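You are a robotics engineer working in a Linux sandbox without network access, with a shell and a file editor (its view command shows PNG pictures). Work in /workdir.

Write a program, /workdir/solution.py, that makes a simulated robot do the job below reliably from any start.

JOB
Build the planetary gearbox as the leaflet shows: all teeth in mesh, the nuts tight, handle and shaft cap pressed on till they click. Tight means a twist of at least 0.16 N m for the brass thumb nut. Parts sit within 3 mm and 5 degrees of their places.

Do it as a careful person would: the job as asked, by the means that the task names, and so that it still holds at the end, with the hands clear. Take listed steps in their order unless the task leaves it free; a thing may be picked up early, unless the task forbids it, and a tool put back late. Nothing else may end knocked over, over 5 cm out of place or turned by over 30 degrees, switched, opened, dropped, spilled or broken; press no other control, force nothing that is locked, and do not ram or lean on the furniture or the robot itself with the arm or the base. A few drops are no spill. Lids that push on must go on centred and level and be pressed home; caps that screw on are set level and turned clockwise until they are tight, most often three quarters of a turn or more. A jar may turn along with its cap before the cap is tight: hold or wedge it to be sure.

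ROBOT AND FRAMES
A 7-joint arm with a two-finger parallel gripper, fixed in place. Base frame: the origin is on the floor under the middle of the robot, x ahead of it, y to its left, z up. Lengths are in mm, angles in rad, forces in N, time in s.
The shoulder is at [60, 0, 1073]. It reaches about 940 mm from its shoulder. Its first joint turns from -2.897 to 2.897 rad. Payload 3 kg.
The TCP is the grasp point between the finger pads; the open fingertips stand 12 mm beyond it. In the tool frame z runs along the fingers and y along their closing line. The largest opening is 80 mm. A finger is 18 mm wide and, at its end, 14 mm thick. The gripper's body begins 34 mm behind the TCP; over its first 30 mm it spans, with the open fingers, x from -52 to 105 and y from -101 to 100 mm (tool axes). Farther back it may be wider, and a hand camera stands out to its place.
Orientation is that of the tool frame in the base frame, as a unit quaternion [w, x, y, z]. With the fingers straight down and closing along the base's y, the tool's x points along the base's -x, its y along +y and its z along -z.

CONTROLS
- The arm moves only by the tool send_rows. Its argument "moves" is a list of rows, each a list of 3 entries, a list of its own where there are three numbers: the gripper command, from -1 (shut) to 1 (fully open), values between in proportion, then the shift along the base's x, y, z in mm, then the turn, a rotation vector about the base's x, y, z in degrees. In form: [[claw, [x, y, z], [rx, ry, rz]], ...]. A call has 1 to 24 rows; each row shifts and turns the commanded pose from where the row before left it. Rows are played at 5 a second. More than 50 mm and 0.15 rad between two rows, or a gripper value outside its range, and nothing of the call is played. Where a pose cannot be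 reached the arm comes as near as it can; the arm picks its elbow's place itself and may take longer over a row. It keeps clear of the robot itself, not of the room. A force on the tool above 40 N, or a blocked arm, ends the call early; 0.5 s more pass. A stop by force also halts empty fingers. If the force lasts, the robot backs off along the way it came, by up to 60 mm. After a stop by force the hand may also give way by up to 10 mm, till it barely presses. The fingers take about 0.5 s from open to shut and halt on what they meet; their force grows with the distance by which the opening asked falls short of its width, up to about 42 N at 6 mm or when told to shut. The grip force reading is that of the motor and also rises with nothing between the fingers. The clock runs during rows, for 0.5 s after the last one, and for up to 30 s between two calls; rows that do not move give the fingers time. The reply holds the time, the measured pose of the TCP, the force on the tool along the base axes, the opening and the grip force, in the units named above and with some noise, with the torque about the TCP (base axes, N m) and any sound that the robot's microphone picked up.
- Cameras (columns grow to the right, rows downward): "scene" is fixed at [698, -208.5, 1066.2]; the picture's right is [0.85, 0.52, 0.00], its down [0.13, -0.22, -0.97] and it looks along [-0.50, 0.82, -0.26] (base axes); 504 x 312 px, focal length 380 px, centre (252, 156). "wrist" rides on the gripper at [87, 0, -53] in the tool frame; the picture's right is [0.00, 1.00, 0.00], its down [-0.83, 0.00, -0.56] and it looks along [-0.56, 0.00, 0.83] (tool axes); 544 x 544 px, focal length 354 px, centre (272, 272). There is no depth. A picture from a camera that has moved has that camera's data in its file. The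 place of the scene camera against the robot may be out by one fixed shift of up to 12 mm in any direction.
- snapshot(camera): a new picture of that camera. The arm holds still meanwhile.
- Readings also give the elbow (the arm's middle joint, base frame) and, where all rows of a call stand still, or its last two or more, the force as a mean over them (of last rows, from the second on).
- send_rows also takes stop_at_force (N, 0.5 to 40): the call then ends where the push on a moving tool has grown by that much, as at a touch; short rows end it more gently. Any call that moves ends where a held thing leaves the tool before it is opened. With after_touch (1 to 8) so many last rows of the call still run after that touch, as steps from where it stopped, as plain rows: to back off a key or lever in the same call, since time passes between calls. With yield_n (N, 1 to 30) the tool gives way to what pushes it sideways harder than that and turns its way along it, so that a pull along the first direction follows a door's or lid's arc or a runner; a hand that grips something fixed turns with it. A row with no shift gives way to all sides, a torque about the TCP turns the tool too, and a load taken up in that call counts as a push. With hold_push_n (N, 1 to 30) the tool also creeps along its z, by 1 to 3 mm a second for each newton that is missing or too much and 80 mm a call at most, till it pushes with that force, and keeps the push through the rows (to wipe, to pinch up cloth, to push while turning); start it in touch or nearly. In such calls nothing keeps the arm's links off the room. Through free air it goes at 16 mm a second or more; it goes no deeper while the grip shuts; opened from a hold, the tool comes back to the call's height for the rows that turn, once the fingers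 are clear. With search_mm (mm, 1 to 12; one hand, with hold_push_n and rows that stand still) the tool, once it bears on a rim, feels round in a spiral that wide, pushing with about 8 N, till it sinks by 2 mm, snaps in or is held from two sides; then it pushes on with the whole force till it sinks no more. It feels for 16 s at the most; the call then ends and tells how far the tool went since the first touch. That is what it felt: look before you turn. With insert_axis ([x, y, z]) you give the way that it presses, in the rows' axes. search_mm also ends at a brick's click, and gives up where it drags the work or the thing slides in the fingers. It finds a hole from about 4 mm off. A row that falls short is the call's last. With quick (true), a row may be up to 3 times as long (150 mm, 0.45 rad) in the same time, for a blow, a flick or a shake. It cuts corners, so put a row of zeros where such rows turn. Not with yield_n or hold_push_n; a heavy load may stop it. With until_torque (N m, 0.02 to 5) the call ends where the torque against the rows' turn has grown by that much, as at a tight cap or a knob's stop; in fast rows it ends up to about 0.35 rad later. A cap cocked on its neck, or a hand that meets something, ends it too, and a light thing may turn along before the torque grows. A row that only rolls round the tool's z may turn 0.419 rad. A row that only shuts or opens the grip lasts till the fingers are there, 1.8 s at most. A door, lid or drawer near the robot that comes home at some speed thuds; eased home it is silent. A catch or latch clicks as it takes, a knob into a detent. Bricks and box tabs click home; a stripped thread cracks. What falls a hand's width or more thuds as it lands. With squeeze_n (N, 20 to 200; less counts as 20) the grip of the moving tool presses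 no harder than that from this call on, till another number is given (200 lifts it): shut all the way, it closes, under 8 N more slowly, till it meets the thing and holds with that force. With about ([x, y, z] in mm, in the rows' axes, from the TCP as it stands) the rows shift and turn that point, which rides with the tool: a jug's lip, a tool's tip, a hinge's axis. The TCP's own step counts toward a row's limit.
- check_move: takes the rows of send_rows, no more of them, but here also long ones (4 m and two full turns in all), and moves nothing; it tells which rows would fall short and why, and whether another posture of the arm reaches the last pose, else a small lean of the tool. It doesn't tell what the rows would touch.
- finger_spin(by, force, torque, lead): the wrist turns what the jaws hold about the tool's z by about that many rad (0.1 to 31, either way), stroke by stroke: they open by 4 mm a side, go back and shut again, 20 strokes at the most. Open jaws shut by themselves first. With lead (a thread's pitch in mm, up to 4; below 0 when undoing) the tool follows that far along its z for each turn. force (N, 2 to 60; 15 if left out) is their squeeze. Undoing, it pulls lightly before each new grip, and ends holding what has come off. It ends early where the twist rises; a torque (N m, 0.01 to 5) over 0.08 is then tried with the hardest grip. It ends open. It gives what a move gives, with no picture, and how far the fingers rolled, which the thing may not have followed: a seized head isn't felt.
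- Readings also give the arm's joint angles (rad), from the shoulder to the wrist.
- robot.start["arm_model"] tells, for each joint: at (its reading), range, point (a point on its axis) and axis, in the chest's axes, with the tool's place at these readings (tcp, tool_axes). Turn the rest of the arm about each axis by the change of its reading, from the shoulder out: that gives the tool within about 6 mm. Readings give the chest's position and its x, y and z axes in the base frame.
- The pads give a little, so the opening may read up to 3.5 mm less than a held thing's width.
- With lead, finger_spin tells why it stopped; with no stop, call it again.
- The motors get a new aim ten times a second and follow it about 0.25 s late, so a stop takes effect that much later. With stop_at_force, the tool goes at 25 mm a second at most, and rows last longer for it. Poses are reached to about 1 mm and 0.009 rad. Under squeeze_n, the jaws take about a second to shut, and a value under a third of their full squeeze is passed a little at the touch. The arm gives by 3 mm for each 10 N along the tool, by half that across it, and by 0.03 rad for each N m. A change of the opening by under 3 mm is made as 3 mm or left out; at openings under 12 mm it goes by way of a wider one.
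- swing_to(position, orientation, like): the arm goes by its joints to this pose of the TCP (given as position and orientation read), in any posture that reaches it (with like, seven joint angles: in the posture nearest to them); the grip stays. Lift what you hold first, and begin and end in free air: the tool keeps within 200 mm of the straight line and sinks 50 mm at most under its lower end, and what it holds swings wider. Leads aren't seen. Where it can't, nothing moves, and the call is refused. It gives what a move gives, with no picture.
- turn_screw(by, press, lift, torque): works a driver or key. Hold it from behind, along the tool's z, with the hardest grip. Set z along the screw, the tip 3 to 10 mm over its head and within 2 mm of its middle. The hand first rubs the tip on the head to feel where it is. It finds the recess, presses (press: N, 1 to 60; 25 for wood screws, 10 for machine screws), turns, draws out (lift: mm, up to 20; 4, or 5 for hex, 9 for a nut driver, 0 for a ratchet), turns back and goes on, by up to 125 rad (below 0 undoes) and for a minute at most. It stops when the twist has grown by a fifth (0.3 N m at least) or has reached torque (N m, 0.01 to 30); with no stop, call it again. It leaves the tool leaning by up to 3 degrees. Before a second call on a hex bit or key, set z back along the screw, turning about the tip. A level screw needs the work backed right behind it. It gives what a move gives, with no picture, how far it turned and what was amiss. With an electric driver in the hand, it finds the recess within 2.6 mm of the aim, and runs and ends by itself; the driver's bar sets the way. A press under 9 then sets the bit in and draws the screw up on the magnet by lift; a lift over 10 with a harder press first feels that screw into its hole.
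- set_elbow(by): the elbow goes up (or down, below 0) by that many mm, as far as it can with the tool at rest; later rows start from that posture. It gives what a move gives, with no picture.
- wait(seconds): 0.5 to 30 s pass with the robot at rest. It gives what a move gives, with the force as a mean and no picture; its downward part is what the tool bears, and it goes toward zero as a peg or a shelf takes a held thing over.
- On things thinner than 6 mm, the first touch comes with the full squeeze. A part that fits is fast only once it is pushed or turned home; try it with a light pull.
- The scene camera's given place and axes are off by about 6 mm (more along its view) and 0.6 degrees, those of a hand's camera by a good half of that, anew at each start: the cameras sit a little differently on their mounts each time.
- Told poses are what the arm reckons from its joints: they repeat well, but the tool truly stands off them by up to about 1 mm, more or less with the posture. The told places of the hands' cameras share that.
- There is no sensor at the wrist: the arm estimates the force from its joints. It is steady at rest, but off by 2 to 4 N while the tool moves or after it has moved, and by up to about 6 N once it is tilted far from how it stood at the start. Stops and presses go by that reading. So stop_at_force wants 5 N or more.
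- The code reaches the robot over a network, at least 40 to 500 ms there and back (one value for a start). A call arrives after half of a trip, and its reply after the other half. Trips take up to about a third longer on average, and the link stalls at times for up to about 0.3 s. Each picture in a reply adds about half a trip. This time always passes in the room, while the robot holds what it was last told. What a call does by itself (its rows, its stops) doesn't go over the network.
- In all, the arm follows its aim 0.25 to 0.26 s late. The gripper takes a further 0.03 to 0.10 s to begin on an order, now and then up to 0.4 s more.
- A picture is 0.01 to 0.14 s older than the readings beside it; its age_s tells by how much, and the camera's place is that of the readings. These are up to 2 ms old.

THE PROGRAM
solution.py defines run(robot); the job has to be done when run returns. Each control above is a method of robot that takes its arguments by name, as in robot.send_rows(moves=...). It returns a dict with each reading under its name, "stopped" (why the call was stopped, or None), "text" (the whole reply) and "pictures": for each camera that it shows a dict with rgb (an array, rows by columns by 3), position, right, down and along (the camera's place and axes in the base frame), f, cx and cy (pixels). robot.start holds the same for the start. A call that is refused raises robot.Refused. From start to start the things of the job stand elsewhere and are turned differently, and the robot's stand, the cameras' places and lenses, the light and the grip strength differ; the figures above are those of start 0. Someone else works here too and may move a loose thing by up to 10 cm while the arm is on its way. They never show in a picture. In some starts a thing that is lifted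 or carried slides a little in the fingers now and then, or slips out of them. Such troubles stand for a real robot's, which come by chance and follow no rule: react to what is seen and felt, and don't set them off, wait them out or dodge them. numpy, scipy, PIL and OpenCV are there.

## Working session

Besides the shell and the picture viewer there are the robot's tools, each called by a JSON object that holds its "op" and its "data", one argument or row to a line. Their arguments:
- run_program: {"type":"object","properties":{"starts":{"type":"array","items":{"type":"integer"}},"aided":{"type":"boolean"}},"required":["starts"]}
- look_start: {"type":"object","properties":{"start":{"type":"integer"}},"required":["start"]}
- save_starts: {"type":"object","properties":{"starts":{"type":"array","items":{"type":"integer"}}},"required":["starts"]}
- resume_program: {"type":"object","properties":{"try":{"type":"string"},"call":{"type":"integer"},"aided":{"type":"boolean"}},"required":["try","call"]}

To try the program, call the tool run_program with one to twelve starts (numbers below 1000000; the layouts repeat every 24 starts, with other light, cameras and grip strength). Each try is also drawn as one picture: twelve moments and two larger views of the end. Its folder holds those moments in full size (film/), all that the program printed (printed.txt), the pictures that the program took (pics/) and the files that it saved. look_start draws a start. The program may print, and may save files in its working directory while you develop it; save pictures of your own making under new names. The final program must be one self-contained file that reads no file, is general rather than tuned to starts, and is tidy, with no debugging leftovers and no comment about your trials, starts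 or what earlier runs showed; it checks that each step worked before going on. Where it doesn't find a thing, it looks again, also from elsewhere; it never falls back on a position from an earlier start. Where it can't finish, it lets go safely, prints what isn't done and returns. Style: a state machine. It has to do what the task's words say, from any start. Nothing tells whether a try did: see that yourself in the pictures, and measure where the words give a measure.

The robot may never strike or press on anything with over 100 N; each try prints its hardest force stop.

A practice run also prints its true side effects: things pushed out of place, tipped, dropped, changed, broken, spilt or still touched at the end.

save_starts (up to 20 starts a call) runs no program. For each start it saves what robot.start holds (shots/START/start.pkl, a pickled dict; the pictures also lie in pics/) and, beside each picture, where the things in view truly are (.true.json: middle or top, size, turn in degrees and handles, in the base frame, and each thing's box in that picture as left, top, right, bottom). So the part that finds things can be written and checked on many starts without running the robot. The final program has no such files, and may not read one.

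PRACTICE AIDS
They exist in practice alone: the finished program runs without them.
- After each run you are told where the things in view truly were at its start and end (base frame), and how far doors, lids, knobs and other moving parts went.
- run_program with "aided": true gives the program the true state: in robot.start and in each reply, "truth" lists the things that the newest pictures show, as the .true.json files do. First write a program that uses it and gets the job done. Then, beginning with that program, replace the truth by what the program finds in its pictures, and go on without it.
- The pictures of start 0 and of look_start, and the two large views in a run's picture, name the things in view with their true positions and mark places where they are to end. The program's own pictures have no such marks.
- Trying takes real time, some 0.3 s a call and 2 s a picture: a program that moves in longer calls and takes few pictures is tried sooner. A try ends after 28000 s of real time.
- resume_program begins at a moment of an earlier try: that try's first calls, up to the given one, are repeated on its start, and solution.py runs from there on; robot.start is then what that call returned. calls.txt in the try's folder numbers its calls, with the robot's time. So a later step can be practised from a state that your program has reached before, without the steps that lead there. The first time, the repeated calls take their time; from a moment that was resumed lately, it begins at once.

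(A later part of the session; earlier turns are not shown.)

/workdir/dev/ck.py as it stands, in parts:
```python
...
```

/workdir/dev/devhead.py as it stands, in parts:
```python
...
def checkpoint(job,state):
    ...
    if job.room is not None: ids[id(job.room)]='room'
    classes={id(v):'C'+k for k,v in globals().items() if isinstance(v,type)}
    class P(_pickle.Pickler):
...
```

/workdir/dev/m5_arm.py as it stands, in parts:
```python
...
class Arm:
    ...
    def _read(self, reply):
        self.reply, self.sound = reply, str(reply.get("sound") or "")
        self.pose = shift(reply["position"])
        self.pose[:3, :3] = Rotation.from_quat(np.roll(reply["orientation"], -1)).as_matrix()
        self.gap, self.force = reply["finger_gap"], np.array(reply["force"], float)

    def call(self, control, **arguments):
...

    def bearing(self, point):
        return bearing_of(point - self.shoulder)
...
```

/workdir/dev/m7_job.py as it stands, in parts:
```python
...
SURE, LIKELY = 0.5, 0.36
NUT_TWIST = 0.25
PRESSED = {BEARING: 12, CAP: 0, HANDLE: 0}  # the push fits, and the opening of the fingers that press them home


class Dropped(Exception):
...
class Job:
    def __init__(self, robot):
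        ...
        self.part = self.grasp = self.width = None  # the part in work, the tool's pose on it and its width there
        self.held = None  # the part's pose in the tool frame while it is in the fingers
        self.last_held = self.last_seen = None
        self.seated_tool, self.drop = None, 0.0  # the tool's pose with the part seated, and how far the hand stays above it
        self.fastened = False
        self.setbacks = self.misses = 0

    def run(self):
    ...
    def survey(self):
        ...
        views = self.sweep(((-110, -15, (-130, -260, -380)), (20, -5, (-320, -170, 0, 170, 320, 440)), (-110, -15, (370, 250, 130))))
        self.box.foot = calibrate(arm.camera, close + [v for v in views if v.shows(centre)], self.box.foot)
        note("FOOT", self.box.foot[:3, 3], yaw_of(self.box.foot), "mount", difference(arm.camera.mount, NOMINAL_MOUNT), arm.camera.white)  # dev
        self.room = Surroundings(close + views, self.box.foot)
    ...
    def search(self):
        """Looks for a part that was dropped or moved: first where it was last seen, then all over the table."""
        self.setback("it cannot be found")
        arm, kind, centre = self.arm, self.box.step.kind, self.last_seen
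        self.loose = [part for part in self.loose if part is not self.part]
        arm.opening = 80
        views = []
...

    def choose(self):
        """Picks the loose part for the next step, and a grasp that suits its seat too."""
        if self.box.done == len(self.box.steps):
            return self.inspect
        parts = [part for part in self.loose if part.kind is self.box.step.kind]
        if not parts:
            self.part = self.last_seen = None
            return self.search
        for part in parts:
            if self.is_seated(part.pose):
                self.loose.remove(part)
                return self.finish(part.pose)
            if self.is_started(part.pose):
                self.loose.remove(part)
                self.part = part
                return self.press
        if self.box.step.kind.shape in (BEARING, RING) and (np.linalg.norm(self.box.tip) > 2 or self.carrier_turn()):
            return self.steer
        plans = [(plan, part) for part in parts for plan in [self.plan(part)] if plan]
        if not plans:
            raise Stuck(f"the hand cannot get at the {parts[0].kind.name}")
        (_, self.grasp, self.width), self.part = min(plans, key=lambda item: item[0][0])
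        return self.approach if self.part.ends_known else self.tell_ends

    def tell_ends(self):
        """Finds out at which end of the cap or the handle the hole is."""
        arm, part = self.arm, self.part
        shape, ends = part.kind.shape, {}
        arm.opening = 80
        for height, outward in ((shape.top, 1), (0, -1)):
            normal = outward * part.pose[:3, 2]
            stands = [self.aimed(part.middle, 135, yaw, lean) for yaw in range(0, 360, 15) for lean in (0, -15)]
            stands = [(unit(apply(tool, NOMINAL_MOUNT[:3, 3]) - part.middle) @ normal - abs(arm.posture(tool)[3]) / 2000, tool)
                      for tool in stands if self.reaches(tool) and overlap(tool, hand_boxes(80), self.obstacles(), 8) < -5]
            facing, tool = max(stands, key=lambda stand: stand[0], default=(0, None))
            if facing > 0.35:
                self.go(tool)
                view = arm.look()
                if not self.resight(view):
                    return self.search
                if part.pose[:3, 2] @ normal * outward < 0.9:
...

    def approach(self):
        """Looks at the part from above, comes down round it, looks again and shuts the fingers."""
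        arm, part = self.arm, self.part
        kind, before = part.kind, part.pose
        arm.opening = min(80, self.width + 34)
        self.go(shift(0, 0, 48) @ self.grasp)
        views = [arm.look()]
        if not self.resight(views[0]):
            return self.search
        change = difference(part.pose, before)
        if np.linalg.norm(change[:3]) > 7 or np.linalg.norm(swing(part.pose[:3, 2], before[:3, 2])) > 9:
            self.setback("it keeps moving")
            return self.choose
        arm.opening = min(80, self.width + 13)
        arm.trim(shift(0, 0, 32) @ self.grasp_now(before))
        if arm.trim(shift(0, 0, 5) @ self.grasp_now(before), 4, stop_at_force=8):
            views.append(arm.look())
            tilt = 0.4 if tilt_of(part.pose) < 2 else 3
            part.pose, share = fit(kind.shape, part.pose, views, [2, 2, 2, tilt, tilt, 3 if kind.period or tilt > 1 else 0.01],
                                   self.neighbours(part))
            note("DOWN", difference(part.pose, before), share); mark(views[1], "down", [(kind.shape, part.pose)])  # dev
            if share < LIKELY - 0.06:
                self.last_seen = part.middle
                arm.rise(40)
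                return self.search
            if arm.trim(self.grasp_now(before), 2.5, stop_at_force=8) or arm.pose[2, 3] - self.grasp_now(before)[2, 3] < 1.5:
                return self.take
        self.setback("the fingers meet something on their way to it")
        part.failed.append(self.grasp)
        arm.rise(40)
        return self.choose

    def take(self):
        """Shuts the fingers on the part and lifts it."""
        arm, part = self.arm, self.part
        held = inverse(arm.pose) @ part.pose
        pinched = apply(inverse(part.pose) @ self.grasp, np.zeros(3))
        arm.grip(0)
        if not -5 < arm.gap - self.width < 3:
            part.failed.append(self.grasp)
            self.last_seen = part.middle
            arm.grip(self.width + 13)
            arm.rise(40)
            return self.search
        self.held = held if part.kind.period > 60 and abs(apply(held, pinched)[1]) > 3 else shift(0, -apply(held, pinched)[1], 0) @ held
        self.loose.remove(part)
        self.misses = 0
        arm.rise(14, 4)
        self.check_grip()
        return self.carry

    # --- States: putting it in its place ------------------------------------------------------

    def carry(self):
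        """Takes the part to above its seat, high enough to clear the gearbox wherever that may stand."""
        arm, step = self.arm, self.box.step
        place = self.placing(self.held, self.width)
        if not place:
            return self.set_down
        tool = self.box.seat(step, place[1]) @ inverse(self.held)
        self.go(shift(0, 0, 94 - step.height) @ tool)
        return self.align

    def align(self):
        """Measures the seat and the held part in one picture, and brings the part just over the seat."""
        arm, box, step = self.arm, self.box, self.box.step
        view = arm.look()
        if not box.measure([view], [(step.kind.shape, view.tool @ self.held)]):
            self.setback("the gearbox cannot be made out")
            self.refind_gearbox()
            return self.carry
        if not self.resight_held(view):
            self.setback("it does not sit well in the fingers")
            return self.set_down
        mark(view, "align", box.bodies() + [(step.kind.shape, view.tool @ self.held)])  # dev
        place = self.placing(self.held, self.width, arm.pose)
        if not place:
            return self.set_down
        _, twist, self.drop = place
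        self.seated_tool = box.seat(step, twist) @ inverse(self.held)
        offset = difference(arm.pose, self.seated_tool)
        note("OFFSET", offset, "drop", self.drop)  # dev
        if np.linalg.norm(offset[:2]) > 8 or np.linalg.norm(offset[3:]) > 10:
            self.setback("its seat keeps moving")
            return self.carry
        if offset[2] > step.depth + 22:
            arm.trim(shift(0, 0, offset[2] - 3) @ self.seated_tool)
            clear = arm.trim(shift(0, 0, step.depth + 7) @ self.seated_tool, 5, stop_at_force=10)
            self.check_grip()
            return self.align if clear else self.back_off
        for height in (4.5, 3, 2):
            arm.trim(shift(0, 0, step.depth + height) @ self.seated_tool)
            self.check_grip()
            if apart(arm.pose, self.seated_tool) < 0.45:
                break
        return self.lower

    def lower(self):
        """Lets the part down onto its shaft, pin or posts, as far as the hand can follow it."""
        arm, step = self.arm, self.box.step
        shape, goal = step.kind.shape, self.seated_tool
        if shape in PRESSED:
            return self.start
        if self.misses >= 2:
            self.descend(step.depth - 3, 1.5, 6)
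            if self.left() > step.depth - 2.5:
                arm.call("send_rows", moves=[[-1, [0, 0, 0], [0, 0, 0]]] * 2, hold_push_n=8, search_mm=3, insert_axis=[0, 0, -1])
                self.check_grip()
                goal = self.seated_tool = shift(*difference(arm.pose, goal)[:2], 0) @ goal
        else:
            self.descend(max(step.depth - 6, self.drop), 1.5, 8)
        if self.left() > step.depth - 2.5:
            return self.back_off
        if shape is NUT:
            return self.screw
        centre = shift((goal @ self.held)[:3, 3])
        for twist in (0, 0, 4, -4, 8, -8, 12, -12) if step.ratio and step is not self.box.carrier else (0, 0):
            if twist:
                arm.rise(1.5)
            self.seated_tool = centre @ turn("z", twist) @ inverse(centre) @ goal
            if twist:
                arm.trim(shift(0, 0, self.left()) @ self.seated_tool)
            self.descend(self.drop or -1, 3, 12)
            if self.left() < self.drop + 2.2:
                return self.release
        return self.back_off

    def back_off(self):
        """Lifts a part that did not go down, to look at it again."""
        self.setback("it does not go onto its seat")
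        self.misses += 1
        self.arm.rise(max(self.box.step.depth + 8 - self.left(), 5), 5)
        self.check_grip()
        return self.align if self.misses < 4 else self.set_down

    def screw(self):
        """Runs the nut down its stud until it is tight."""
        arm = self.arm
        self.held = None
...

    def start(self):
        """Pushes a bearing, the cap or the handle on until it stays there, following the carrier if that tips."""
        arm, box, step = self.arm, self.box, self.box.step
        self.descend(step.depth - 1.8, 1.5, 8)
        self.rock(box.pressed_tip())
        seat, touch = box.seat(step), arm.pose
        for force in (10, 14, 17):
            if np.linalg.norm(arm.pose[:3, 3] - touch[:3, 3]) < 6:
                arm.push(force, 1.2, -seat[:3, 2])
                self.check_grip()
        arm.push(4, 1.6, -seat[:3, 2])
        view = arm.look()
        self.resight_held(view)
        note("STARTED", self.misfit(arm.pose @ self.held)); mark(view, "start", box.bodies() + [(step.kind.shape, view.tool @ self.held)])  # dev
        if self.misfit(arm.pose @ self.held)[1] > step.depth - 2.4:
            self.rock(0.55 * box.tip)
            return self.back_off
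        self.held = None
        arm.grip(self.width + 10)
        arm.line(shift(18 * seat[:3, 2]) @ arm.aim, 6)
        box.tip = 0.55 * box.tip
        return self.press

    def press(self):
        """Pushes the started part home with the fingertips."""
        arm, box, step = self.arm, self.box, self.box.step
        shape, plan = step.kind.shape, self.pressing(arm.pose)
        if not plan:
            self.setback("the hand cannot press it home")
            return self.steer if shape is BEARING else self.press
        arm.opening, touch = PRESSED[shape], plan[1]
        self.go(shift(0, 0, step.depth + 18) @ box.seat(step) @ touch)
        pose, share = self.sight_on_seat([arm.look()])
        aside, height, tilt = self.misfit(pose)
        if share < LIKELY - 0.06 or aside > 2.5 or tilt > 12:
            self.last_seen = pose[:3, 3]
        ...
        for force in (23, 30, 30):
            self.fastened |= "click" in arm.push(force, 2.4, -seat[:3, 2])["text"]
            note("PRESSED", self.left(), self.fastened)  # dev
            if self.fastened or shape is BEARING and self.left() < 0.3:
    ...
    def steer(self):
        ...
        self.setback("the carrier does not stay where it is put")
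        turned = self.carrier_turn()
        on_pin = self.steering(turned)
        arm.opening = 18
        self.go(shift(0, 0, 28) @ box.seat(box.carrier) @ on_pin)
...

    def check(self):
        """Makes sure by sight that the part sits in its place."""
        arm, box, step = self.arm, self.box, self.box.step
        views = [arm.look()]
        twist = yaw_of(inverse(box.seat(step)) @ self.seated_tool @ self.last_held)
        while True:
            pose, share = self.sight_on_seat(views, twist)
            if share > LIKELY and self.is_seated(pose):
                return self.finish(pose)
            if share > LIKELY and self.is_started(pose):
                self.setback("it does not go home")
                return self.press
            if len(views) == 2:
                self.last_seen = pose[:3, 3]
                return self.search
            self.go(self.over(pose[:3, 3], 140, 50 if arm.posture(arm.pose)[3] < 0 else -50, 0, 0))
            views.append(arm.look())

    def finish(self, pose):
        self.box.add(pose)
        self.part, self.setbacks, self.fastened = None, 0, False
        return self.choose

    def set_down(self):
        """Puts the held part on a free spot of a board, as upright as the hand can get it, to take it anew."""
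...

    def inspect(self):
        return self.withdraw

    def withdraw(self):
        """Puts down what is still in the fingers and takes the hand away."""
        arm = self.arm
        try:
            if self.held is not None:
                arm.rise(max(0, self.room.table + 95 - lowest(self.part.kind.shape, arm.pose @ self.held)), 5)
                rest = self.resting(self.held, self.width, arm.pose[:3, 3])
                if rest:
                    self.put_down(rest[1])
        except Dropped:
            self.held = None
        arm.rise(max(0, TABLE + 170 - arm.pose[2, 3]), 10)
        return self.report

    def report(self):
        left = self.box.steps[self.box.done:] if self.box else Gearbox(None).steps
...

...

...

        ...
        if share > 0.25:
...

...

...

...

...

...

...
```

```bash
cd /workdir; python - <<'E'
J='dev/m7_job.py'; A='dev/m5_arm.py'
s=open(J).read()
def sub(old,new):
    global s
    assert s.count(old)==1,(old,s.count(old))
    s=s.replace(old,new)
def method(name,new):
    global s
    a=s.index(f'    def {name}(self'); 
    import re
    m=re.search(r'\n(    def |    # --- |    @|\ndef )',s[a+10:])
    b=a+10+m.start()+1
    s=s[:a]+new.strip('\n')+'\n\n'+s[b:]
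sub('''NUT_TWIST = 0.25
''','''NUT_TWIST, NUT_TURNS, PITCH = 0.25, 6, 1.0
''')
sub('''that press them home
''','''that press them home
SNUG = (*PRESSED, NUT)  # the parts that have to meet their seat within a millimetre
''')
sub('''        self.held = None  # the part's pose in the tool frame while it is in the fingers
        self.last_held = self.last_seen = None
''','''        self.held = self.taken = None  # the part's pose in the tool frame, as last seen and as it was gripped
        self.last_held = self.last_seen = None
        self.views, self.turned = [], 0  # the pictures of the seat, and the turn that the carrier is to be given
''')
sub('''        self.fastened = False
        self.setbacks = self.misses = 0
''','''        self.started = self.fastened = self.hexagon_seen = False
        self.setbacks = self.misses = 0
        self.doubts = []
''')
sub('''        self.box.foot = calibrate(arm.camera, close + [v for v in views if v.shows(centre)], self.box.foot)
''','''        self.box = Gearbox(calibrate(arm.camera, close + [v for v in views if v.shows(centre)], self.box.foot))
''')
sub('''        self.setback("it cannot be found")
        arm, kind, centre = self.arm, self.box.step.kind, self.last_seen
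''','''        self.setback("it cannot be found")
        self.started = self.fastened = False
        arm, kind, centre = self.arm, self.box.step.kind, self.last_seen
''')
method('choose','''
    def choose(self):
        """Picks the loose part for the next step, and a grasp that suits its seat too."""
        box, shape = self.box, self.box.step.kind.shape
        if box.done == len(box.steps):
            return self.inspect
        parts = [part for part in self.loose if part.kind is box.step.kind]
        for part in parts:
            if not self.started and (self.is_started(part.pose) or self.is_seated(part.pose)):
                self.loose.remove(part)
                if shape not in SNUG:
                    return self.finish(part.pose)
                self.part, self.started = part, True
        if self.started:
            return self.regrip if shape is NUT else self.press
        if not parts:
            self.part = self.last_seen = None
            return self.search
        fallen = [part for part in parts if apart(part.pose, box.foot) < 88]
        if shape in (BEARING, RING) and not fallen:
            self.turned = self.carrier_turn()
            if self.turned or np.linalg.norm(box.tip) > 2:
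                return self.steer
        if shape is CRANK and not self.hexagon_seen:
            return self.sight_hexagon
        plans = [(plan, part) for part in fallen or parts for plan in [self.plan(part)] if plan]
        if plans:
            (_, self.grasp, self.width), self.part = min(plans, key=lambda item: item[0][0])
            return self.approach if self.part.ends_known else self.tell_ends
        self.turned = self.freeing_turn(fallen[0]) if fallen and shape is BEARING else 0
        if self.turned:
            return self.steer
        if not any(part.failed for part in parts):
            raise Stuck(f"the hand cannot get at the {parts[0].kind.name}")
        for part in parts:
            part.failed = []
        return self.choose

    def sight_hexagon(self):
        """Measures the turn of the sun's hexagon, which the crank will hide."""
        arm, box, views = self.arm, self.box, []
        arm.opening = 80
        for roll in (60, -30):
            self.go(self.over(box.foot[:3, 3], 135, roll, 0, 0))
            views.append(arm.look())
        self.locate_gearbox(views)
        self.hexagon_seen = box.measure_hexagon(views)
        if not self.hexagon_seen:
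            self.setback("the sun's hexagon cannot be made out")
        return self.choose
''')
method('approach','''
    def approach(self):
        """Looks at the part from above, comes down round it and looks again. A round part is first seen from the side."""
        arm, part = self.arm, self.part
        kind, before, hover = part.kind, part.pose, shift(0, 0, 48) @ self.grasp
        arm.opening = min(80, self.width + 34)
        self.go(hover if kind.period else self.rolled(hover))
        views = [arm.look()]
        if not self.resight(views[0]):
            return self.search
        change = difference(part.pose, before)
        if np.linalg.norm(change[:3]) > 7 or np.linalg.norm(swing(part.pose[:3, 2], before[:3, 2])) > 9:
            self.setback("it keeps moving")
            return self.choose
        arm.opening = min(80, self.width + 13)
        if not kind.period:
            self.go(hover)
        arm.trim(shift(0, 0, 32) @ self.grasp_now(before))
        if arm.trim(shift(0, 0, 5) @ self.grasp_now(before), 4, stop_at_force=8):
            views.append(arm.look())
            tilt = 0.4 if tilt_of(part.pose) < 2 else 3
            spin = 3 if kind.period or tilt > 1 else 0.01
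            part.pose, share = fit(kind.shape, part.pose, views, [3, 3, 3, tilt, tilt, spin], self.neighbours(part), 7)
            note("DOWN", difference(part.pose, before), share, part.pose[:3, 3]); mark(views[1], "down", [(kind.shape, part.pose)])  # dev
            if share < LIKELY - 0.06:
                self.last_seen = part.middle
                arm.rise(40)
                return self.search
            grasp = self.grasp_now(before)
            if arm.trim(grasp, 2.5, stop_at_force=8) or arm.pose[2, 3] - grasp[2, 3] < 1.5:
                self.grasp = grasp
                return self.take
        self.setback("the fingers meet something on their way to it")
        part.failed.append(self.grasp)
        arm.rise(40)
        return self.choose
''')
method('take','''
    def take(self):
        """Shuts the fingers on the part, which centres it between them, and lifts it."""
        arm, part = self.arm, self.part
        held = shift(0, -(inverse(arm.pose) @ self.grasp)[1, 3], 0) @ inverse(arm.pose) @ part.pose
        arm.grip(0)
        if not -5 < arm.gap - self.width < 3:
            part.failed.append(self.grasp)
            self.last_seen = part.middle
            arm.grip(self.width + 13)
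            arm.rise(40)
            return self.search
        self.held = self.taken = held
        self.loose.remove(part)
        self.misses = 0
        arm.rise(14, 4)
        self.check_grip()
        return self.carry
''')
method('carry','''
    def carry(self):
        """Takes the part to above its seat, clear of the gearbox wherever that may stand. A snug seat is first seen from the side."""
        step, place = self.box.step, self.placing(self.held, self.width)
        if not place:
            return self.set_down
        self.seated_tool, self.views = self.box.seat(step, place[1]) @ inverse(self.held), []
        above = shift(0, 0, 94 - step.height) @ self.seated_tool
        self.go(self.rolled(above) if step.kind.shape in SNUG else above)
        return self.align
''')
method('align','''
    def align(self):
        """Measures the seat and the held part in one picture, and brings the part just over the seat."""
        arm, box, step = self.arm, self.box, self.box.step
        view, snug = arm.look(), step.kind.shape in SNUG
        view.load = [(step.kind.shape, view.tool @ self.held)]
        self.views = self.views[:snug] + [view]
        if not box.measure(self.views):
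            self.setback("the gearbox cannot be made out")
            self.refind_gearbox()
            return self.carry
        if not self.resight_held(view):
            self.setback("it does not sit well in the fingers")
            return self.set_down
        mark(view, "align", box.bodies() + [(step.kind.shape, view.tool @ self.held)])  # dev
        place = self.placing(self.held, self.width, self.seated_tool)
        if not place:
            return self.set_down
        _, twist, self.drop = place
        self.seated_tool = box.seat(step, twist) @ inverse(self.held)
        offset = difference(arm.pose, self.seated_tool)
        note("OFFSET", offset, "drop", self.drop)  # dev
        far = np.linalg.norm(offset[:2]) > 8 or np.linalg.norm(offset[3:]) > 10
        if far:
            if not snug or len(self.views) > 1:
                self.setback("its seat keeps moving")
            self.go(shift(0, 0, 94 - step.height) @ self.seated_tool)
        if self.left() > step.depth + 22:
            arm.trim(shift(0, 0, self.left() - 3) @ self.seated_tool)
            clear = arm.trim(shift(0, 0, step.depth + 7) @ self.seated_tool, 5, stop_at_force=10)
            self.check_grip()
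            return self.align if clear else self.back_off
        if far:
            return self.align
        for height in (5.5, 4, 2.5, 1.2):
            arm.trim(shift(0, 0, step.depth + height) @ self.seated_tool)
            self.check_grip()
            if apart(arm.pose, self.seated_tool) < (0.3 if snug else 0.5):
                break
        note("AIMED", difference(arm.pose, self.seated_tool))  # dev
        return self.start if step.kind.shape in PRESSED else self.lower
''')
method('lower','''
    def lower(self):
        """Lets the part down onto its shaft, pin or posts as far as the hand can follow it, feeling for the hole and the mesh."""
        arm, step = self.arm, self.box.step
        shape, entered = step.kind.shape, max(step.depth - 6, self.drop)
        self.descend(entered, 1.5, 8)
        if self.left() > step.depth - 2.5 and shape not in (PLANET, CRANK):
            arm.feel(8, -UP)
            self.check_grip()
            self.seated_tool = shift(*difference(arm.pose, self.seated_tool)[:2], 0) @ self.seated_tool
            self.descend(entered, 1.5, 8)
        if self.left() > step.depth - 2.5 and shape is not CRANK:
            return self.back_off
        if shape is NUT:
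            return self.spin
        goal = self.seated_tool
        centre = shift((goal @ self.held)[:3, 3])
        twists = {PLANET: (4, 8, 12), SUN: (4, 8, 12), CRANK: (5, 10, 16, 22, 28)}.get(shape, ())
        for twist in (0, 0, *(sign * size for size in twists for sign in (1, -1))):
            if twist:
                arm.rise(2)
                self.seated_tool = centre @ turn("z", twist) @ inverse(centre) @ goal
                arm.trim(shift(0, 0, self.left()) @ self.seated_tool)
            self.descend(self.drop or -1, 3, 12)
            if self.left() < self.drop + 2.2:
                return self.release
        return self.back_off
''')
method('back_off','''
    def back_off(self):
        """Lifts a part that did not go down, to look at it again."""
        self.setback("it does not go onto its seat")
        self.misses, self.hexagon_seen = self.misses + 1, False
        self.arm.rise(max(self.box.step.depth + 8 - self.left(), 5), 5)
        self.check_grip()
        if self.misses > (1 if self.box.step is self.box.crank else 2):
            return self.set_down
        return self.carry if self.box.step.kind.shape in SNUG else self.align
''')
method('screw','''
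    def spin(self):
        """Runs the nut down its stud with a light grip, in strokes as long as the wrist and the room allow."""
        arm, self.held = self.arm, None
        first, turned = arm.aim, 0.0
        back, forth = (self.free_roll(first, sign) for sign in (-1, 1))
        angle = 0.0
        while turned < 360 * NUT_TURNS and forth - back > 90:
            if turned or forth < 60:
                arm.roll(first, angle, back, self.width + 10)
                angle = back
            stroke = min(forth - angle, max(360 * NUT_TURNS - turned, 30))
            turned += stroke
            arm.grip(self.width - 3.5)
            first = shift(0, 0, -PITCH * stroke / 360) @ first
            arm.roll(first, angle, angle + stroke, arm.opening)
            angle += stroke
        arm.roll(first, angle, 0, self.width + 10)
        return self.tighten

    def regrip(self):
        """Brings the open fingers round a nut that sits on its stud."""
        arm, box, step = self.arm, self.box, self.box.step
        point, yaw, self.width = step.kind.grips[0]
        self.last_held = inverse(hand(point, yaw) @ shift(0, 0, -FINGERTIP))
        place = self.placing(self.last_held, self.width + 6)
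        if not place:
            raise Stuck("the hand cannot get at the nut")
        arm.opening = self.width + 12
        self.go(shift(0, 0, 35) @ box.seat(step, place[1]) @ inverse(self.last_held))
        pose, share = self.sight_on_seat([arm.look()])
        if share < LIKELY or not self.is_started(pose):
            self.last_seen = pose[:3, 3]
            return self.search
        self.seated_tool = box.seat(step, place[1]) @ inverse(self.last_held)
        for height in (25, max(self.misfit(pose)[1], 0)):
            arm.trim(shift(0, 0, height) @ self.seated_tool, 4, stop_at_force=8)
        return self.tighten

    def tighten(self):
        """Turns the nut on until the twist has risen to the wanted torque."""
        arm = self.arm
        for _ in range(4):
            reply = arm.call("finger_spin", by=25, force=15, torque=NUT_TWIST, lead=PITCH)
            if reply["stopped"] or self.left() < -3:
                break
        arm.opening = arm.gap
        self.fastened = "torque" in (reply["stopped"] or "")
        return self.retreat
''')
method('start','''
    def start(self):
        """Pushes a bearing, the cap or the handle on until it stays there, following the carrier if that tips."""
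        arm, box, step = self.arm, self.box, self.box.step
        self.descend(step.depth - 1.8, 1.5, 8)
        self.rock(box.pressed_tip())
        axis, touch = box.seat(step)[:3, 2], arm.pose
        if self.misses:
            self.listen(arm.feel(12, -axis))
            self.check_grip()
        for force in (9, 13, 17):
            if np.linalg.norm(arm.pose[:3, 3] - touch[:3, 3]) < 6 and not self.fastened:
                self.listen(arm.push(force, 1.2, -axis))
                self.check_grip()
        arm.push(4, 1.6, -axis)
        view = arm.look()
        view.load = [(step.kind.shape, view.tool @ self.held)]
        box.measure([view])
        self.resight_held(view)
        aside, height, tilt = self.misfit(arm.pose @ self.held)
        note("STARTED", np.array([aside, height, tilt])); mark(view, "start", box.bodies() + [(step.kind.shape, view.tool @ self.held)])  # dev
        if not self.fastened and (height > step.depth - 3.2 or tilt > 12 and height > step.depth - 5):
            self.rock(0.55 * box.tip)
            return self.back_off
        self.held, self.started = None, True
        arm.grip(self.width + 10)
        arm.line(shift(18 * axis) @ arm.aim, 6)
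        box.tip = 0.55 * box.tip
        return self.press
''')
sub('''        if not plan:
            self.setback("the hand cannot press it home")
            return self.steer if shape is BEARING else self.press
''','''        if not plan:
            if shape is not BEARING:
                raise Stuck(f"the hand cannot press the {step.kind.name} home")
            self.turned = self.carrier_turn()
            return self.steer
''')
sub('''        if share < LIKELY - 0.06 or aside > 2.5 or tilt > 12:''','''        if share < LIKELY - 0.06 or aside > 2.8 or tilt > 20:''')
sub('''            self.fastened |= "click" in arm.push(force, 2.4, -seat[:3, 2])["text"]
''','''            self.listen(arm.push(force, 2.4, -seat[:3, 2]))
''')
sub('''        turned = self.carrier_turn()
        on_pin = self.steering(turned)
''','''        turned, on_pin = self.turned, self.steering(self.turned)
''')
sub('''angle == box.step.angle and self.part is not None)''','''angle == box.step.angle and self.started)''')
method('check','''
    def check(self):
        """Makes sure by sight that the part sits in its place, and that it has clicked or is tight if it has to."""
        arm, box, step = self.arm, self.box, self.box.step
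        views = [arm.look()]
        twist = yaw_of(inverse(box.seat(step)) @ self.seated_tool @ self.last_held)
        while True:
            pose, share = self.sight_on_seat(views, twist)
            if share > LIKELY and self.is_seated(pose):
                if self.fastened or step.kind.shape not in (NUT, CAP, HANDLE):
                    return self.finish(pose)
                if self.started and self.misses > 0:
                    self.doubts.append(f"the {step.kind.name} is down, but was not felt or heard to be fast")
                    return self.finish(pose)
            if share > LIKELY and self.is_started(pose):
                self.setback("it does not go home")
                self.started, self.misses = True, self.misses + 1
                return self.choose
            if len(views) == 2:
                self.last_seen = pose[:3, 3]
                return self.search
            self.go(self.over(pose[:3, 3], 140, 50 if arm.posture(arm.pose)[3] < 0 else -50, 0, 0))
            views.append(arm.look())
''')
sub('''        self.part, self.setbacks, self.fastened = None, 0, False
''','''        self.part, self.setbacks, self.started, self.fastened = None, 0, False, False
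''')
method('inspect','''
    def inspect(self):
        """Looks the finished gearbox over from two sides."""
        arm, box, views = self.arm, self.box, []
        for roll in (-45, 45):
            self.go(self.over(box.foot[:3, 3], 165, roll, 0, 10))
            views.append(arm.look())
        self.locate_gearbox(views)
        bodies = box.bodies()
        for k, step in enumerate(box.steps, 1):
            if step.height > 50:
                shape, seat = bodies[k]
                pose, share = fit(shape, seat, views, [1, 1, 1, 1, 1, 2 if step.kind.period else 0.01], bodies[:k] + bodies[k + 1:], 4)
                error = difference(pose, seat)
                note("INSPECT", step.kind.name, error, share); mark(views[1], "inspect", bodies[::-1])  # dev
                if share < LIKELY - 0.06 or np.linalg.norm(error[:3]) > 3 or tilt_of(pose) > 5:
                    self.doubts.append(f"the {step.kind.name} is not seen in its place at the end")
        return self.withdraw
''')
method('report','''
    def report(self):
        box = self.box or Gearbox()
        left = [step.kind.name for step in box.steps[box.done:]]
        print("Not fitted: " + ", ".join(left) + "." if left else "All parts of the gearbox are fitted.")
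        for doubt in self.doubts:
            print("Not made sure of:", doubt)
''')
method('resight_held','''
    def resight_held(self, view):
        """Measures how the part sits in the fingers: as it was gripped, or else swivelled and slid along or across them."""
        kind, others, view.load = self.part.kind, self.box.bodies(), []
        across, spin = (1, 2) if kind.period else (0.3, 0.01)
        pose, share = fit(kind.shape, view.tool @ self.taken, [view], [across, 0.5, 1, 0.7, 1.5, spin], others, 5, view.tool)
        note("HELD", difference(inverse(view.tool) @ pose, self.taken), share)  # dev
        angles = np.linspace(-1, 1, 17) * (40 if kind.period <= 60 else 20)
        turns = [view.tool @ shift(0, 0, 7) @ turn("y", a) @ shift(0, 0, -7) @ self.taken for a in angles]
        taken = self.taken
        for reach, sigma, margin in ((0.7, 0.6, 0.05), (8.4, 3, 0.09)):
            if share < 0.7 - margin * 2:
                shifts = [(x, 0, z) for x in np.arange(-reach, reach + 0.1, 0.7) for z in np.arange(-8, 10.1, 0.6)]
                slid, _ = best_of(kind.shape, turns, np.array(shifts) @ view.tool[:3, :3].T, [view], others)
                slid, better = fit(kind.shape, slid, [view], [sigma, 0.5, 3, 1.5, 6, spin], others, 4, view.tool)
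                note("SLID", reach, difference(inverse(view.tool) @ slid, taken), better)  # dev
                if better > share + margin:
                    pose, share, self.taken = slid, better, inverse(view.tool) @ slid
        if share > 0.25:
            self.held = inverse(view.tool) @ pose
        view.load = [(kind.shape, view.tool @ self.held)]
        return share > 0.25
''')
sub('''        taken = self.taken
''','''        taken = self.taken  # dev
''')
sub('''        return aside < 2.2 and -2.2 < height < (1.3''','''        return aside < 2.2 and -3.5 < height < (1.3''')
sub('''        return self.box.step.kind.shape in PRESSED and aside < 2.2 and -2.2 < height < self.box.step.depth - 1 and tilt < 10
''','''        return self.box.step.kind.shape in SNUG and aside < 2.5 and -3.5 < height < self.box.step.depth - 1 and tilt < 15
''')
sub('''            drop = max(0.0, overlap(tool, boxes, points, 3))
            cost += drop +''','''            drop = max(0.0, overlap(tool, boxes, points, 3 if near is None else 2))
            cost += drop +''')
sub('''    def steering(self, turned):''','''    def freeing_turn(self, part):
        """How far to turn the carrier so that the hand gets at a part that has fallen under it."""
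        angle = self.box.angle
        for turned in (25, -25, 50, -50):
            self.box.angle = angle + turned
            plan, self.box.angle = self.plan(part), angle
            if plan:
                return turned
        return 0

    def steering(self, turned):''')
sub('''    def grasp_now(self, before):''','''    def free_roll(self, tool, sign, limit=330):
        """How far the tool can roll one way from a pose, within the wrist's range and clear of everything."""
        points, boxes = self.obstacles(), hand_boxes(self.arm.opening + 12)
        points = points[np.linalg.norm(points[:, :2] - tool[:2, 3], axis=1) > 14]
        spare = 150 + sign * (self.arm.posture(tool)[3] - 45)
        angles = sign * np.linspace(0, np.clip(spare, 0, limit), 16)
        return float(next((a for a, b in zip(angles, angles[1:]) if overlap(tool @ turn("z", b), boxes, points, 3) > -1), angles[-1]))

    def rolled(self, tool):
        """The same pose rolled by up to a quarter turn, for a look from the side."""
        now = self.arm.posture(self.arm.pose)[3] - self.arm.posture(tool)[3]
        angle = max((self.free_roll(tool, sign, 80) for sign in (1, -1)), key=lambda a: abs(a) - 0.1 * abs(a + now))
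        return tool @ turn("z", angle)

    def grasp_now(self, before):''')
sub('''    def setback(self, reason):''','''    def listen(self, reply):
        self.fastened |= self.box.step.kind.shape is not BEARING and "click" in reply["text"]

    def setback(self, reason):''')
open(J,'w').write(s)
s=open(A).read()
sub('''    def bearing(self, point):''','''    def feel(self, force, direction):
        """Feels round in a spiral for the hole or the pin, pushes on and eases off."""
        still = [[self.opening / 40 - 1, [0, 0, 0], [0, 0, 0]]] * 2
        reply = self.call("send_rows", moves=still, hold_push_n=force, search_mm=3, insert_axis=list(map(float, direction)))
        self.push(4, 1.2, direction)
        return reply

    def roll(self, pose, start, end, opening):
        """Sets the fingers, then rolls the tool at the wrist's full speed between two angles that count from a pose."""
        self.opening = opening
        return self.play([pose @ turn("z", a) for a in np.linspace(start, end, int(abs(end - start) / 23.5) + 2)])

    def bearing(self, point):''')
sub('''        self.reply, self.sound = reply, str(reply.get("sound") or "")
        self.pose = shift(reply["position"])
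''','''        self.reply, self.pose = reply, shift(reply["position"])
''')
sub('''        self.gap, self.force = reply["finger_gap"], np.array(reply["force"], float)
''','''        self.gap = reply["finger_gap"]
''')
open(A,'w').write(s)
E
grep -n "\.force\b\|\.sound" dev/m*.py; python dev/build.py; grep -rh "click" runs/*/log.txt runs/*/printed.txt | head -3
```

```text
2252 lines
```

```bash
cd /workdir; python - <<'E'
J='dev/m7_job.py'; A='dev/m5_arm.py'
s=open(J).read()
def sub(old,new):
    global s
    assert s.count(old)==1,(old,s.count(old))
    s=s.replace(old,new)
sub('''        first, turned = arm.aim, 0.0
        back, forth = (self.free_roll(first, sign) for sign in (-1, 1))
        angle = 0.0
''','''        first, angle, turned = arm.aim, 0.0, 0.0
        back, forth = (self.free_roll(first, self.width + 10, limit) for limit in (-330, 330))
''')
sub('''            arm.grip(self.width - 3.5)
            first = shift(0, 0, -PITCH * stroke / 360) @ first
            arm.roll(first, angle, angle + stroke, arm.opening)
''','''            first = shift(0, 0, -PITCH * stroke / 360) @ first
            arm.roll(first, angle, angle + stroke, self.width - 2)
''')
sub('''    def free_roll(self, tool, sign, limit=330):
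        """How far the tool can roll one way from a pose, within the wrist's range and clear of everything."""
        points, boxes = self.obstacles(), hand_boxes(self.arm.opening + 12)
''','''    def free_roll(self, tool, opening, limit):
        """How far toward a limit the tool can roll from a pose, within the wrist's range and clear of everything."""
        points, boxes, sign = self.obstacles(), hand_boxes(opening), np.sign(limit)
''')
sub('np.clip(spare, 0, limit), 16)','np.clip(spare, 0, abs(limit)), 16)')
sub('''        angle = max((self.free_roll(tool, sign, 80) for sign in (1, -1)), key=lambda a: abs(a) - 0.1 * abs(a + now))
''','''        angles = [self.free_roll(tool, max(self.arm.opening, self.width) + 8, limit) for limit in (80, -80)]
        angle = max(angles, key=lambda a: abs(a) - 0.1 * abs(a + now))
''')
sub('''            if share > LIKELY and self.is_seated(pose):
                if self.fastened''','''            clicked = self.fastened and step.kind.shape in PRESSED and self.is_started(pose) and self.misfit(pose)[1] < 3
            if share > LIKELY and (clicked or self.is_seated(pose)):
                if self.fastened''')
open(J,'w').write(s)
s=open(A).read()
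sub("return self.play([pose @ turn(\"z\", a) for a in np.linspace","return self.play([self.aim] + [pose @ turn(\"z\", a) for a in np.linspace")
open(A,'w').write(s)
E
cat > dev/x7.py <<'E'
import time as _time
class Trial(Job):
    def choose(self):
        note("REAL",_time.time(),_time.process_time())
        b=self.box
        if b.step.kind.shape is NUT and b.steps[b.done-1].kind.shape is NUT:
            b.steps=[s for k,s in enumerate(b.steps) if k<b.done or s.kind.shape is not NUT]
        return Job.choose(self)
    def start(self):
        b=self.box
        if b.step.kind.shape is BEARING and b.step.angle==240 and not getattr(self,'tried',0):
            self.tried=1; a=90*(int(b.foot[0,3])%4)
            d=b.foot[:3,:3]@polar(1.8,b.angle+240+a); note("TEST OFFSET",a,d)
            self.arm.trim(shift(d)@shift(0,0,self.left())@self.seated_tool); self.seated_tool=shift(d)@self.seated_tool; self.misses=1
            note("AIMED",difference(self.arm.pose,self.seated_tool))
        return Job.start(self)
    def tighten(self):
        note("REAL",_time.time())
        r=Job.tighten(self)
        note("REAL",_time.time())
        arm=self.arm
        if arm.posture(arm.pose)[3]<-60: arm.roll(arm.aim,0,-60,arm.opening)
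        arm.call("wait",seconds=0.6); arm.grip(0); arm.call("wait",seconds=0.6)
        for k in range(4):
            arm.play([arm.aim@turn("z",2.5)]*3)
        arm.grip(self.width+10); arm.call("wait",seconds=0.6)
        return r
def run(robot):
    Trial(_Counted(robot)).run()
E
sed -i "s/classes={id(v):'C'+k for k,v in globals().items() if isinstance(v,type)}/&/" dev/devhead.py
python dev/build.py dev/x7.py
cat > dev/t19.py <<'E'
exec(open('/workdir/dev/ck.py').read())
VERB[0]=1
import time
for run,call,n in (('021_start5',88,29),('021_start5',123,36),('021_start5',160,43),('021_start5',191,52),('021_start3',115,38),('021_start3',147,47),('021_start3',253,72)):
    job=ck(run,call,'start'); job.box.table=job.room.table; job.taken=job.held
    v=load(run,n,job.arm.camera); job.box.tip=job.box.pressed_tip(); print(run,n,job.held[:3,3],job.box.tip)
    v.load=[(BEARING,v.tool@job.held)]; t=time.time()
    job.box.measure([v]); job.resight_held(v); print('   misfit',np.round(job.misfit(v.tool@job.held),2),round(time.time()-t,2))
job=ck('021_start5',401,'screw'); print([job.free_roll(job.arm.aim,34,l) for l in (-330,330)], job.arm.posture(job.arm.aim))
for run in ('021_start5','021_start3'):
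    job=ck(run,70 if run[-1]=='3' else 72,'choose'); L=job.room.leaflet; d=np.linalg.norm(L[:,:2]-job.box.foot[:2,3],axis=1)
    print([round(d[(L[:,2]>740+z)].min()) for z in (0,50,100,150)])
E
python dev/t19.py
```

```text
2282 lines
021_start5 29 [-0.91 -0.17 12.43] [ 6.58 11.44  0.  ]
BOX True [-0.04 -0.36  0.04  0.01  0.01  0.2  -1.38  0.38 -0.5 ] [0.69 0.03 0.64] angle 58.7 tip [ 6.96 10.94  0.  ]
HELD [-0.07  0.46  0.32 -0.31  4.01  0.  ] 0.22373675591662676
SLID 0.7 [ 0.16  0.09 -2.81 -0.49  1.73 -0.  ] 0.7607606950277539
   misfit [1.45 9.59 1.41] 0.28
021_start5 36 [ 1.23 -0.05 11.51] [-13.16   0.97   0.  ]
BOX True [ 0.06  0.04 -0.09 -0.   -0.01  0.06  1.04 -0.22 -0.26] [0.65 0.33 0.76 0.65] angle 56.8 tip [-13.38   0.71   0.  ]
HELD [-0.09  0.1  -1.07 -0.53  3.16  0.  ] 0.6684965011641375
   misfit [ 1.37 10.72  3.53] 0.15
021_start5 43 [ 0.45 -0.12 10.95] [  5.77 -11.87   0.  ]
BOX True [-0.05  0.11 -0.23  0.    0.   -0.06 -2.68 -0.5  -0.12] [0.58 0.05 0.67 0.66 0.69] angle 53.3 tip [  5.28 -11.99   0.  ]
HELD [ 0.14 -0.37 -1.48  0.03  0.21 -0.  ] 0.613277669884506
   misfit [ 3.47 15.45  0.37] 0.18
021_start5 52 [-0.22 -0.01 15.05] [  5.13 -12.16   0.  ]
BOX True [-0.16 -0.21 -0.18  0.    0.   -0.11  0.22  0.03 -0.41] [0.49 0.27 0.63 0.   0.67] angle 53.1 tip [  5.16 -12.58   0.  ]
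HELD [ 0.01  0.04 -0.51 -0.13  1.09  0.  ] 0.8263506514103598
   misfit [ 0.59 10.55  1.9 ] 0.16
021_start3 38 [-5.9   0.16 16.08] [-3.91 12.61  0.  ]
BOX True [-0.04 -0.16  0.12  0.02  0.   -0.46 -0.14 -0.61 -0.17] [0.62 0.   0.79] angle 107.1 tip [-4.52 12.44  0.  ]
HELD [-0.11  0.02  0.31 -0.03  1.02 -0.  ] 0.3030402700213883
SLID 0.7 [ -3.64   0.11  -2.78   0.2  -30.84  -0.06] 0.40408800225463826
SLID 8.4 [  3.24   0.02  -6.29   1.64 -23.15  -0.36] 0.4728136728177199
   misfit [ 3.26 12.46 30.98] 0.54
021_start3 47 [-0.86  0.23 12.  ] [-3.69 12.67  0.  ]
BOX True [ 0.05 -0.3   0.1  -0.   -0.01  0.1  -0.76 -0.15  0.41] [0.46 0.14 0.65] angle 105.5 tip [-3.84 13.08  0.  ]
HELD [-0.1   0.16 -0.64 -0.17 -5.22  0.  ] 0.3031911250142985
SLID 0.7 [ -1.96  -0.13  -0.97   0.37 -17.11  -0.06] 0.4574683837770318
SLID 8.4 [ -1.6   -0.11  -1.19   0.25 -16.8   -0.04] 0.46449608718488283
   misfit [ 2.48 13.08 16.61] 0.54
021_start3 72 [ 0.19  0.01 12.61] [-9.07 -9.59  0.  ]
BOX True [-0.35 -0.02 -0.43  0.01 -0.   -0.02  1.45  0.39  0.38] [0.46 0.   0.54 0.55] angle 108.1 tip [-8.68 -9.21  0.  ]
HELD [ 0.03 -0.16  0.3   0.01 -1.45  0.  ] 0.37878406666334635
SLID 0.7 [-0.17 -0.06  0.18 -0.2   0.93  0.  ] 0.4199686128846097
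SLID 8.4 [-2.48  0.07  1.88  0.14 -2.78 -0.01] 0.38780875764603717
   misfit [ 0.37 11.78  1.92] 0.53Traceback (most recent call last):
  File "/workdir/dev/t19.py", line 9, in <module>
    job=ck('021_start5',401,'screw'); print([job.free_roll(job.arm.aim,34,l) for l in (-330,330)], job.arm.posture(job.arm.aim))
  File "<string>", line 11, in ck
  File "<string>", line 53, in restore
AttributeError: 'Job' object has no attribute 'screw'
```

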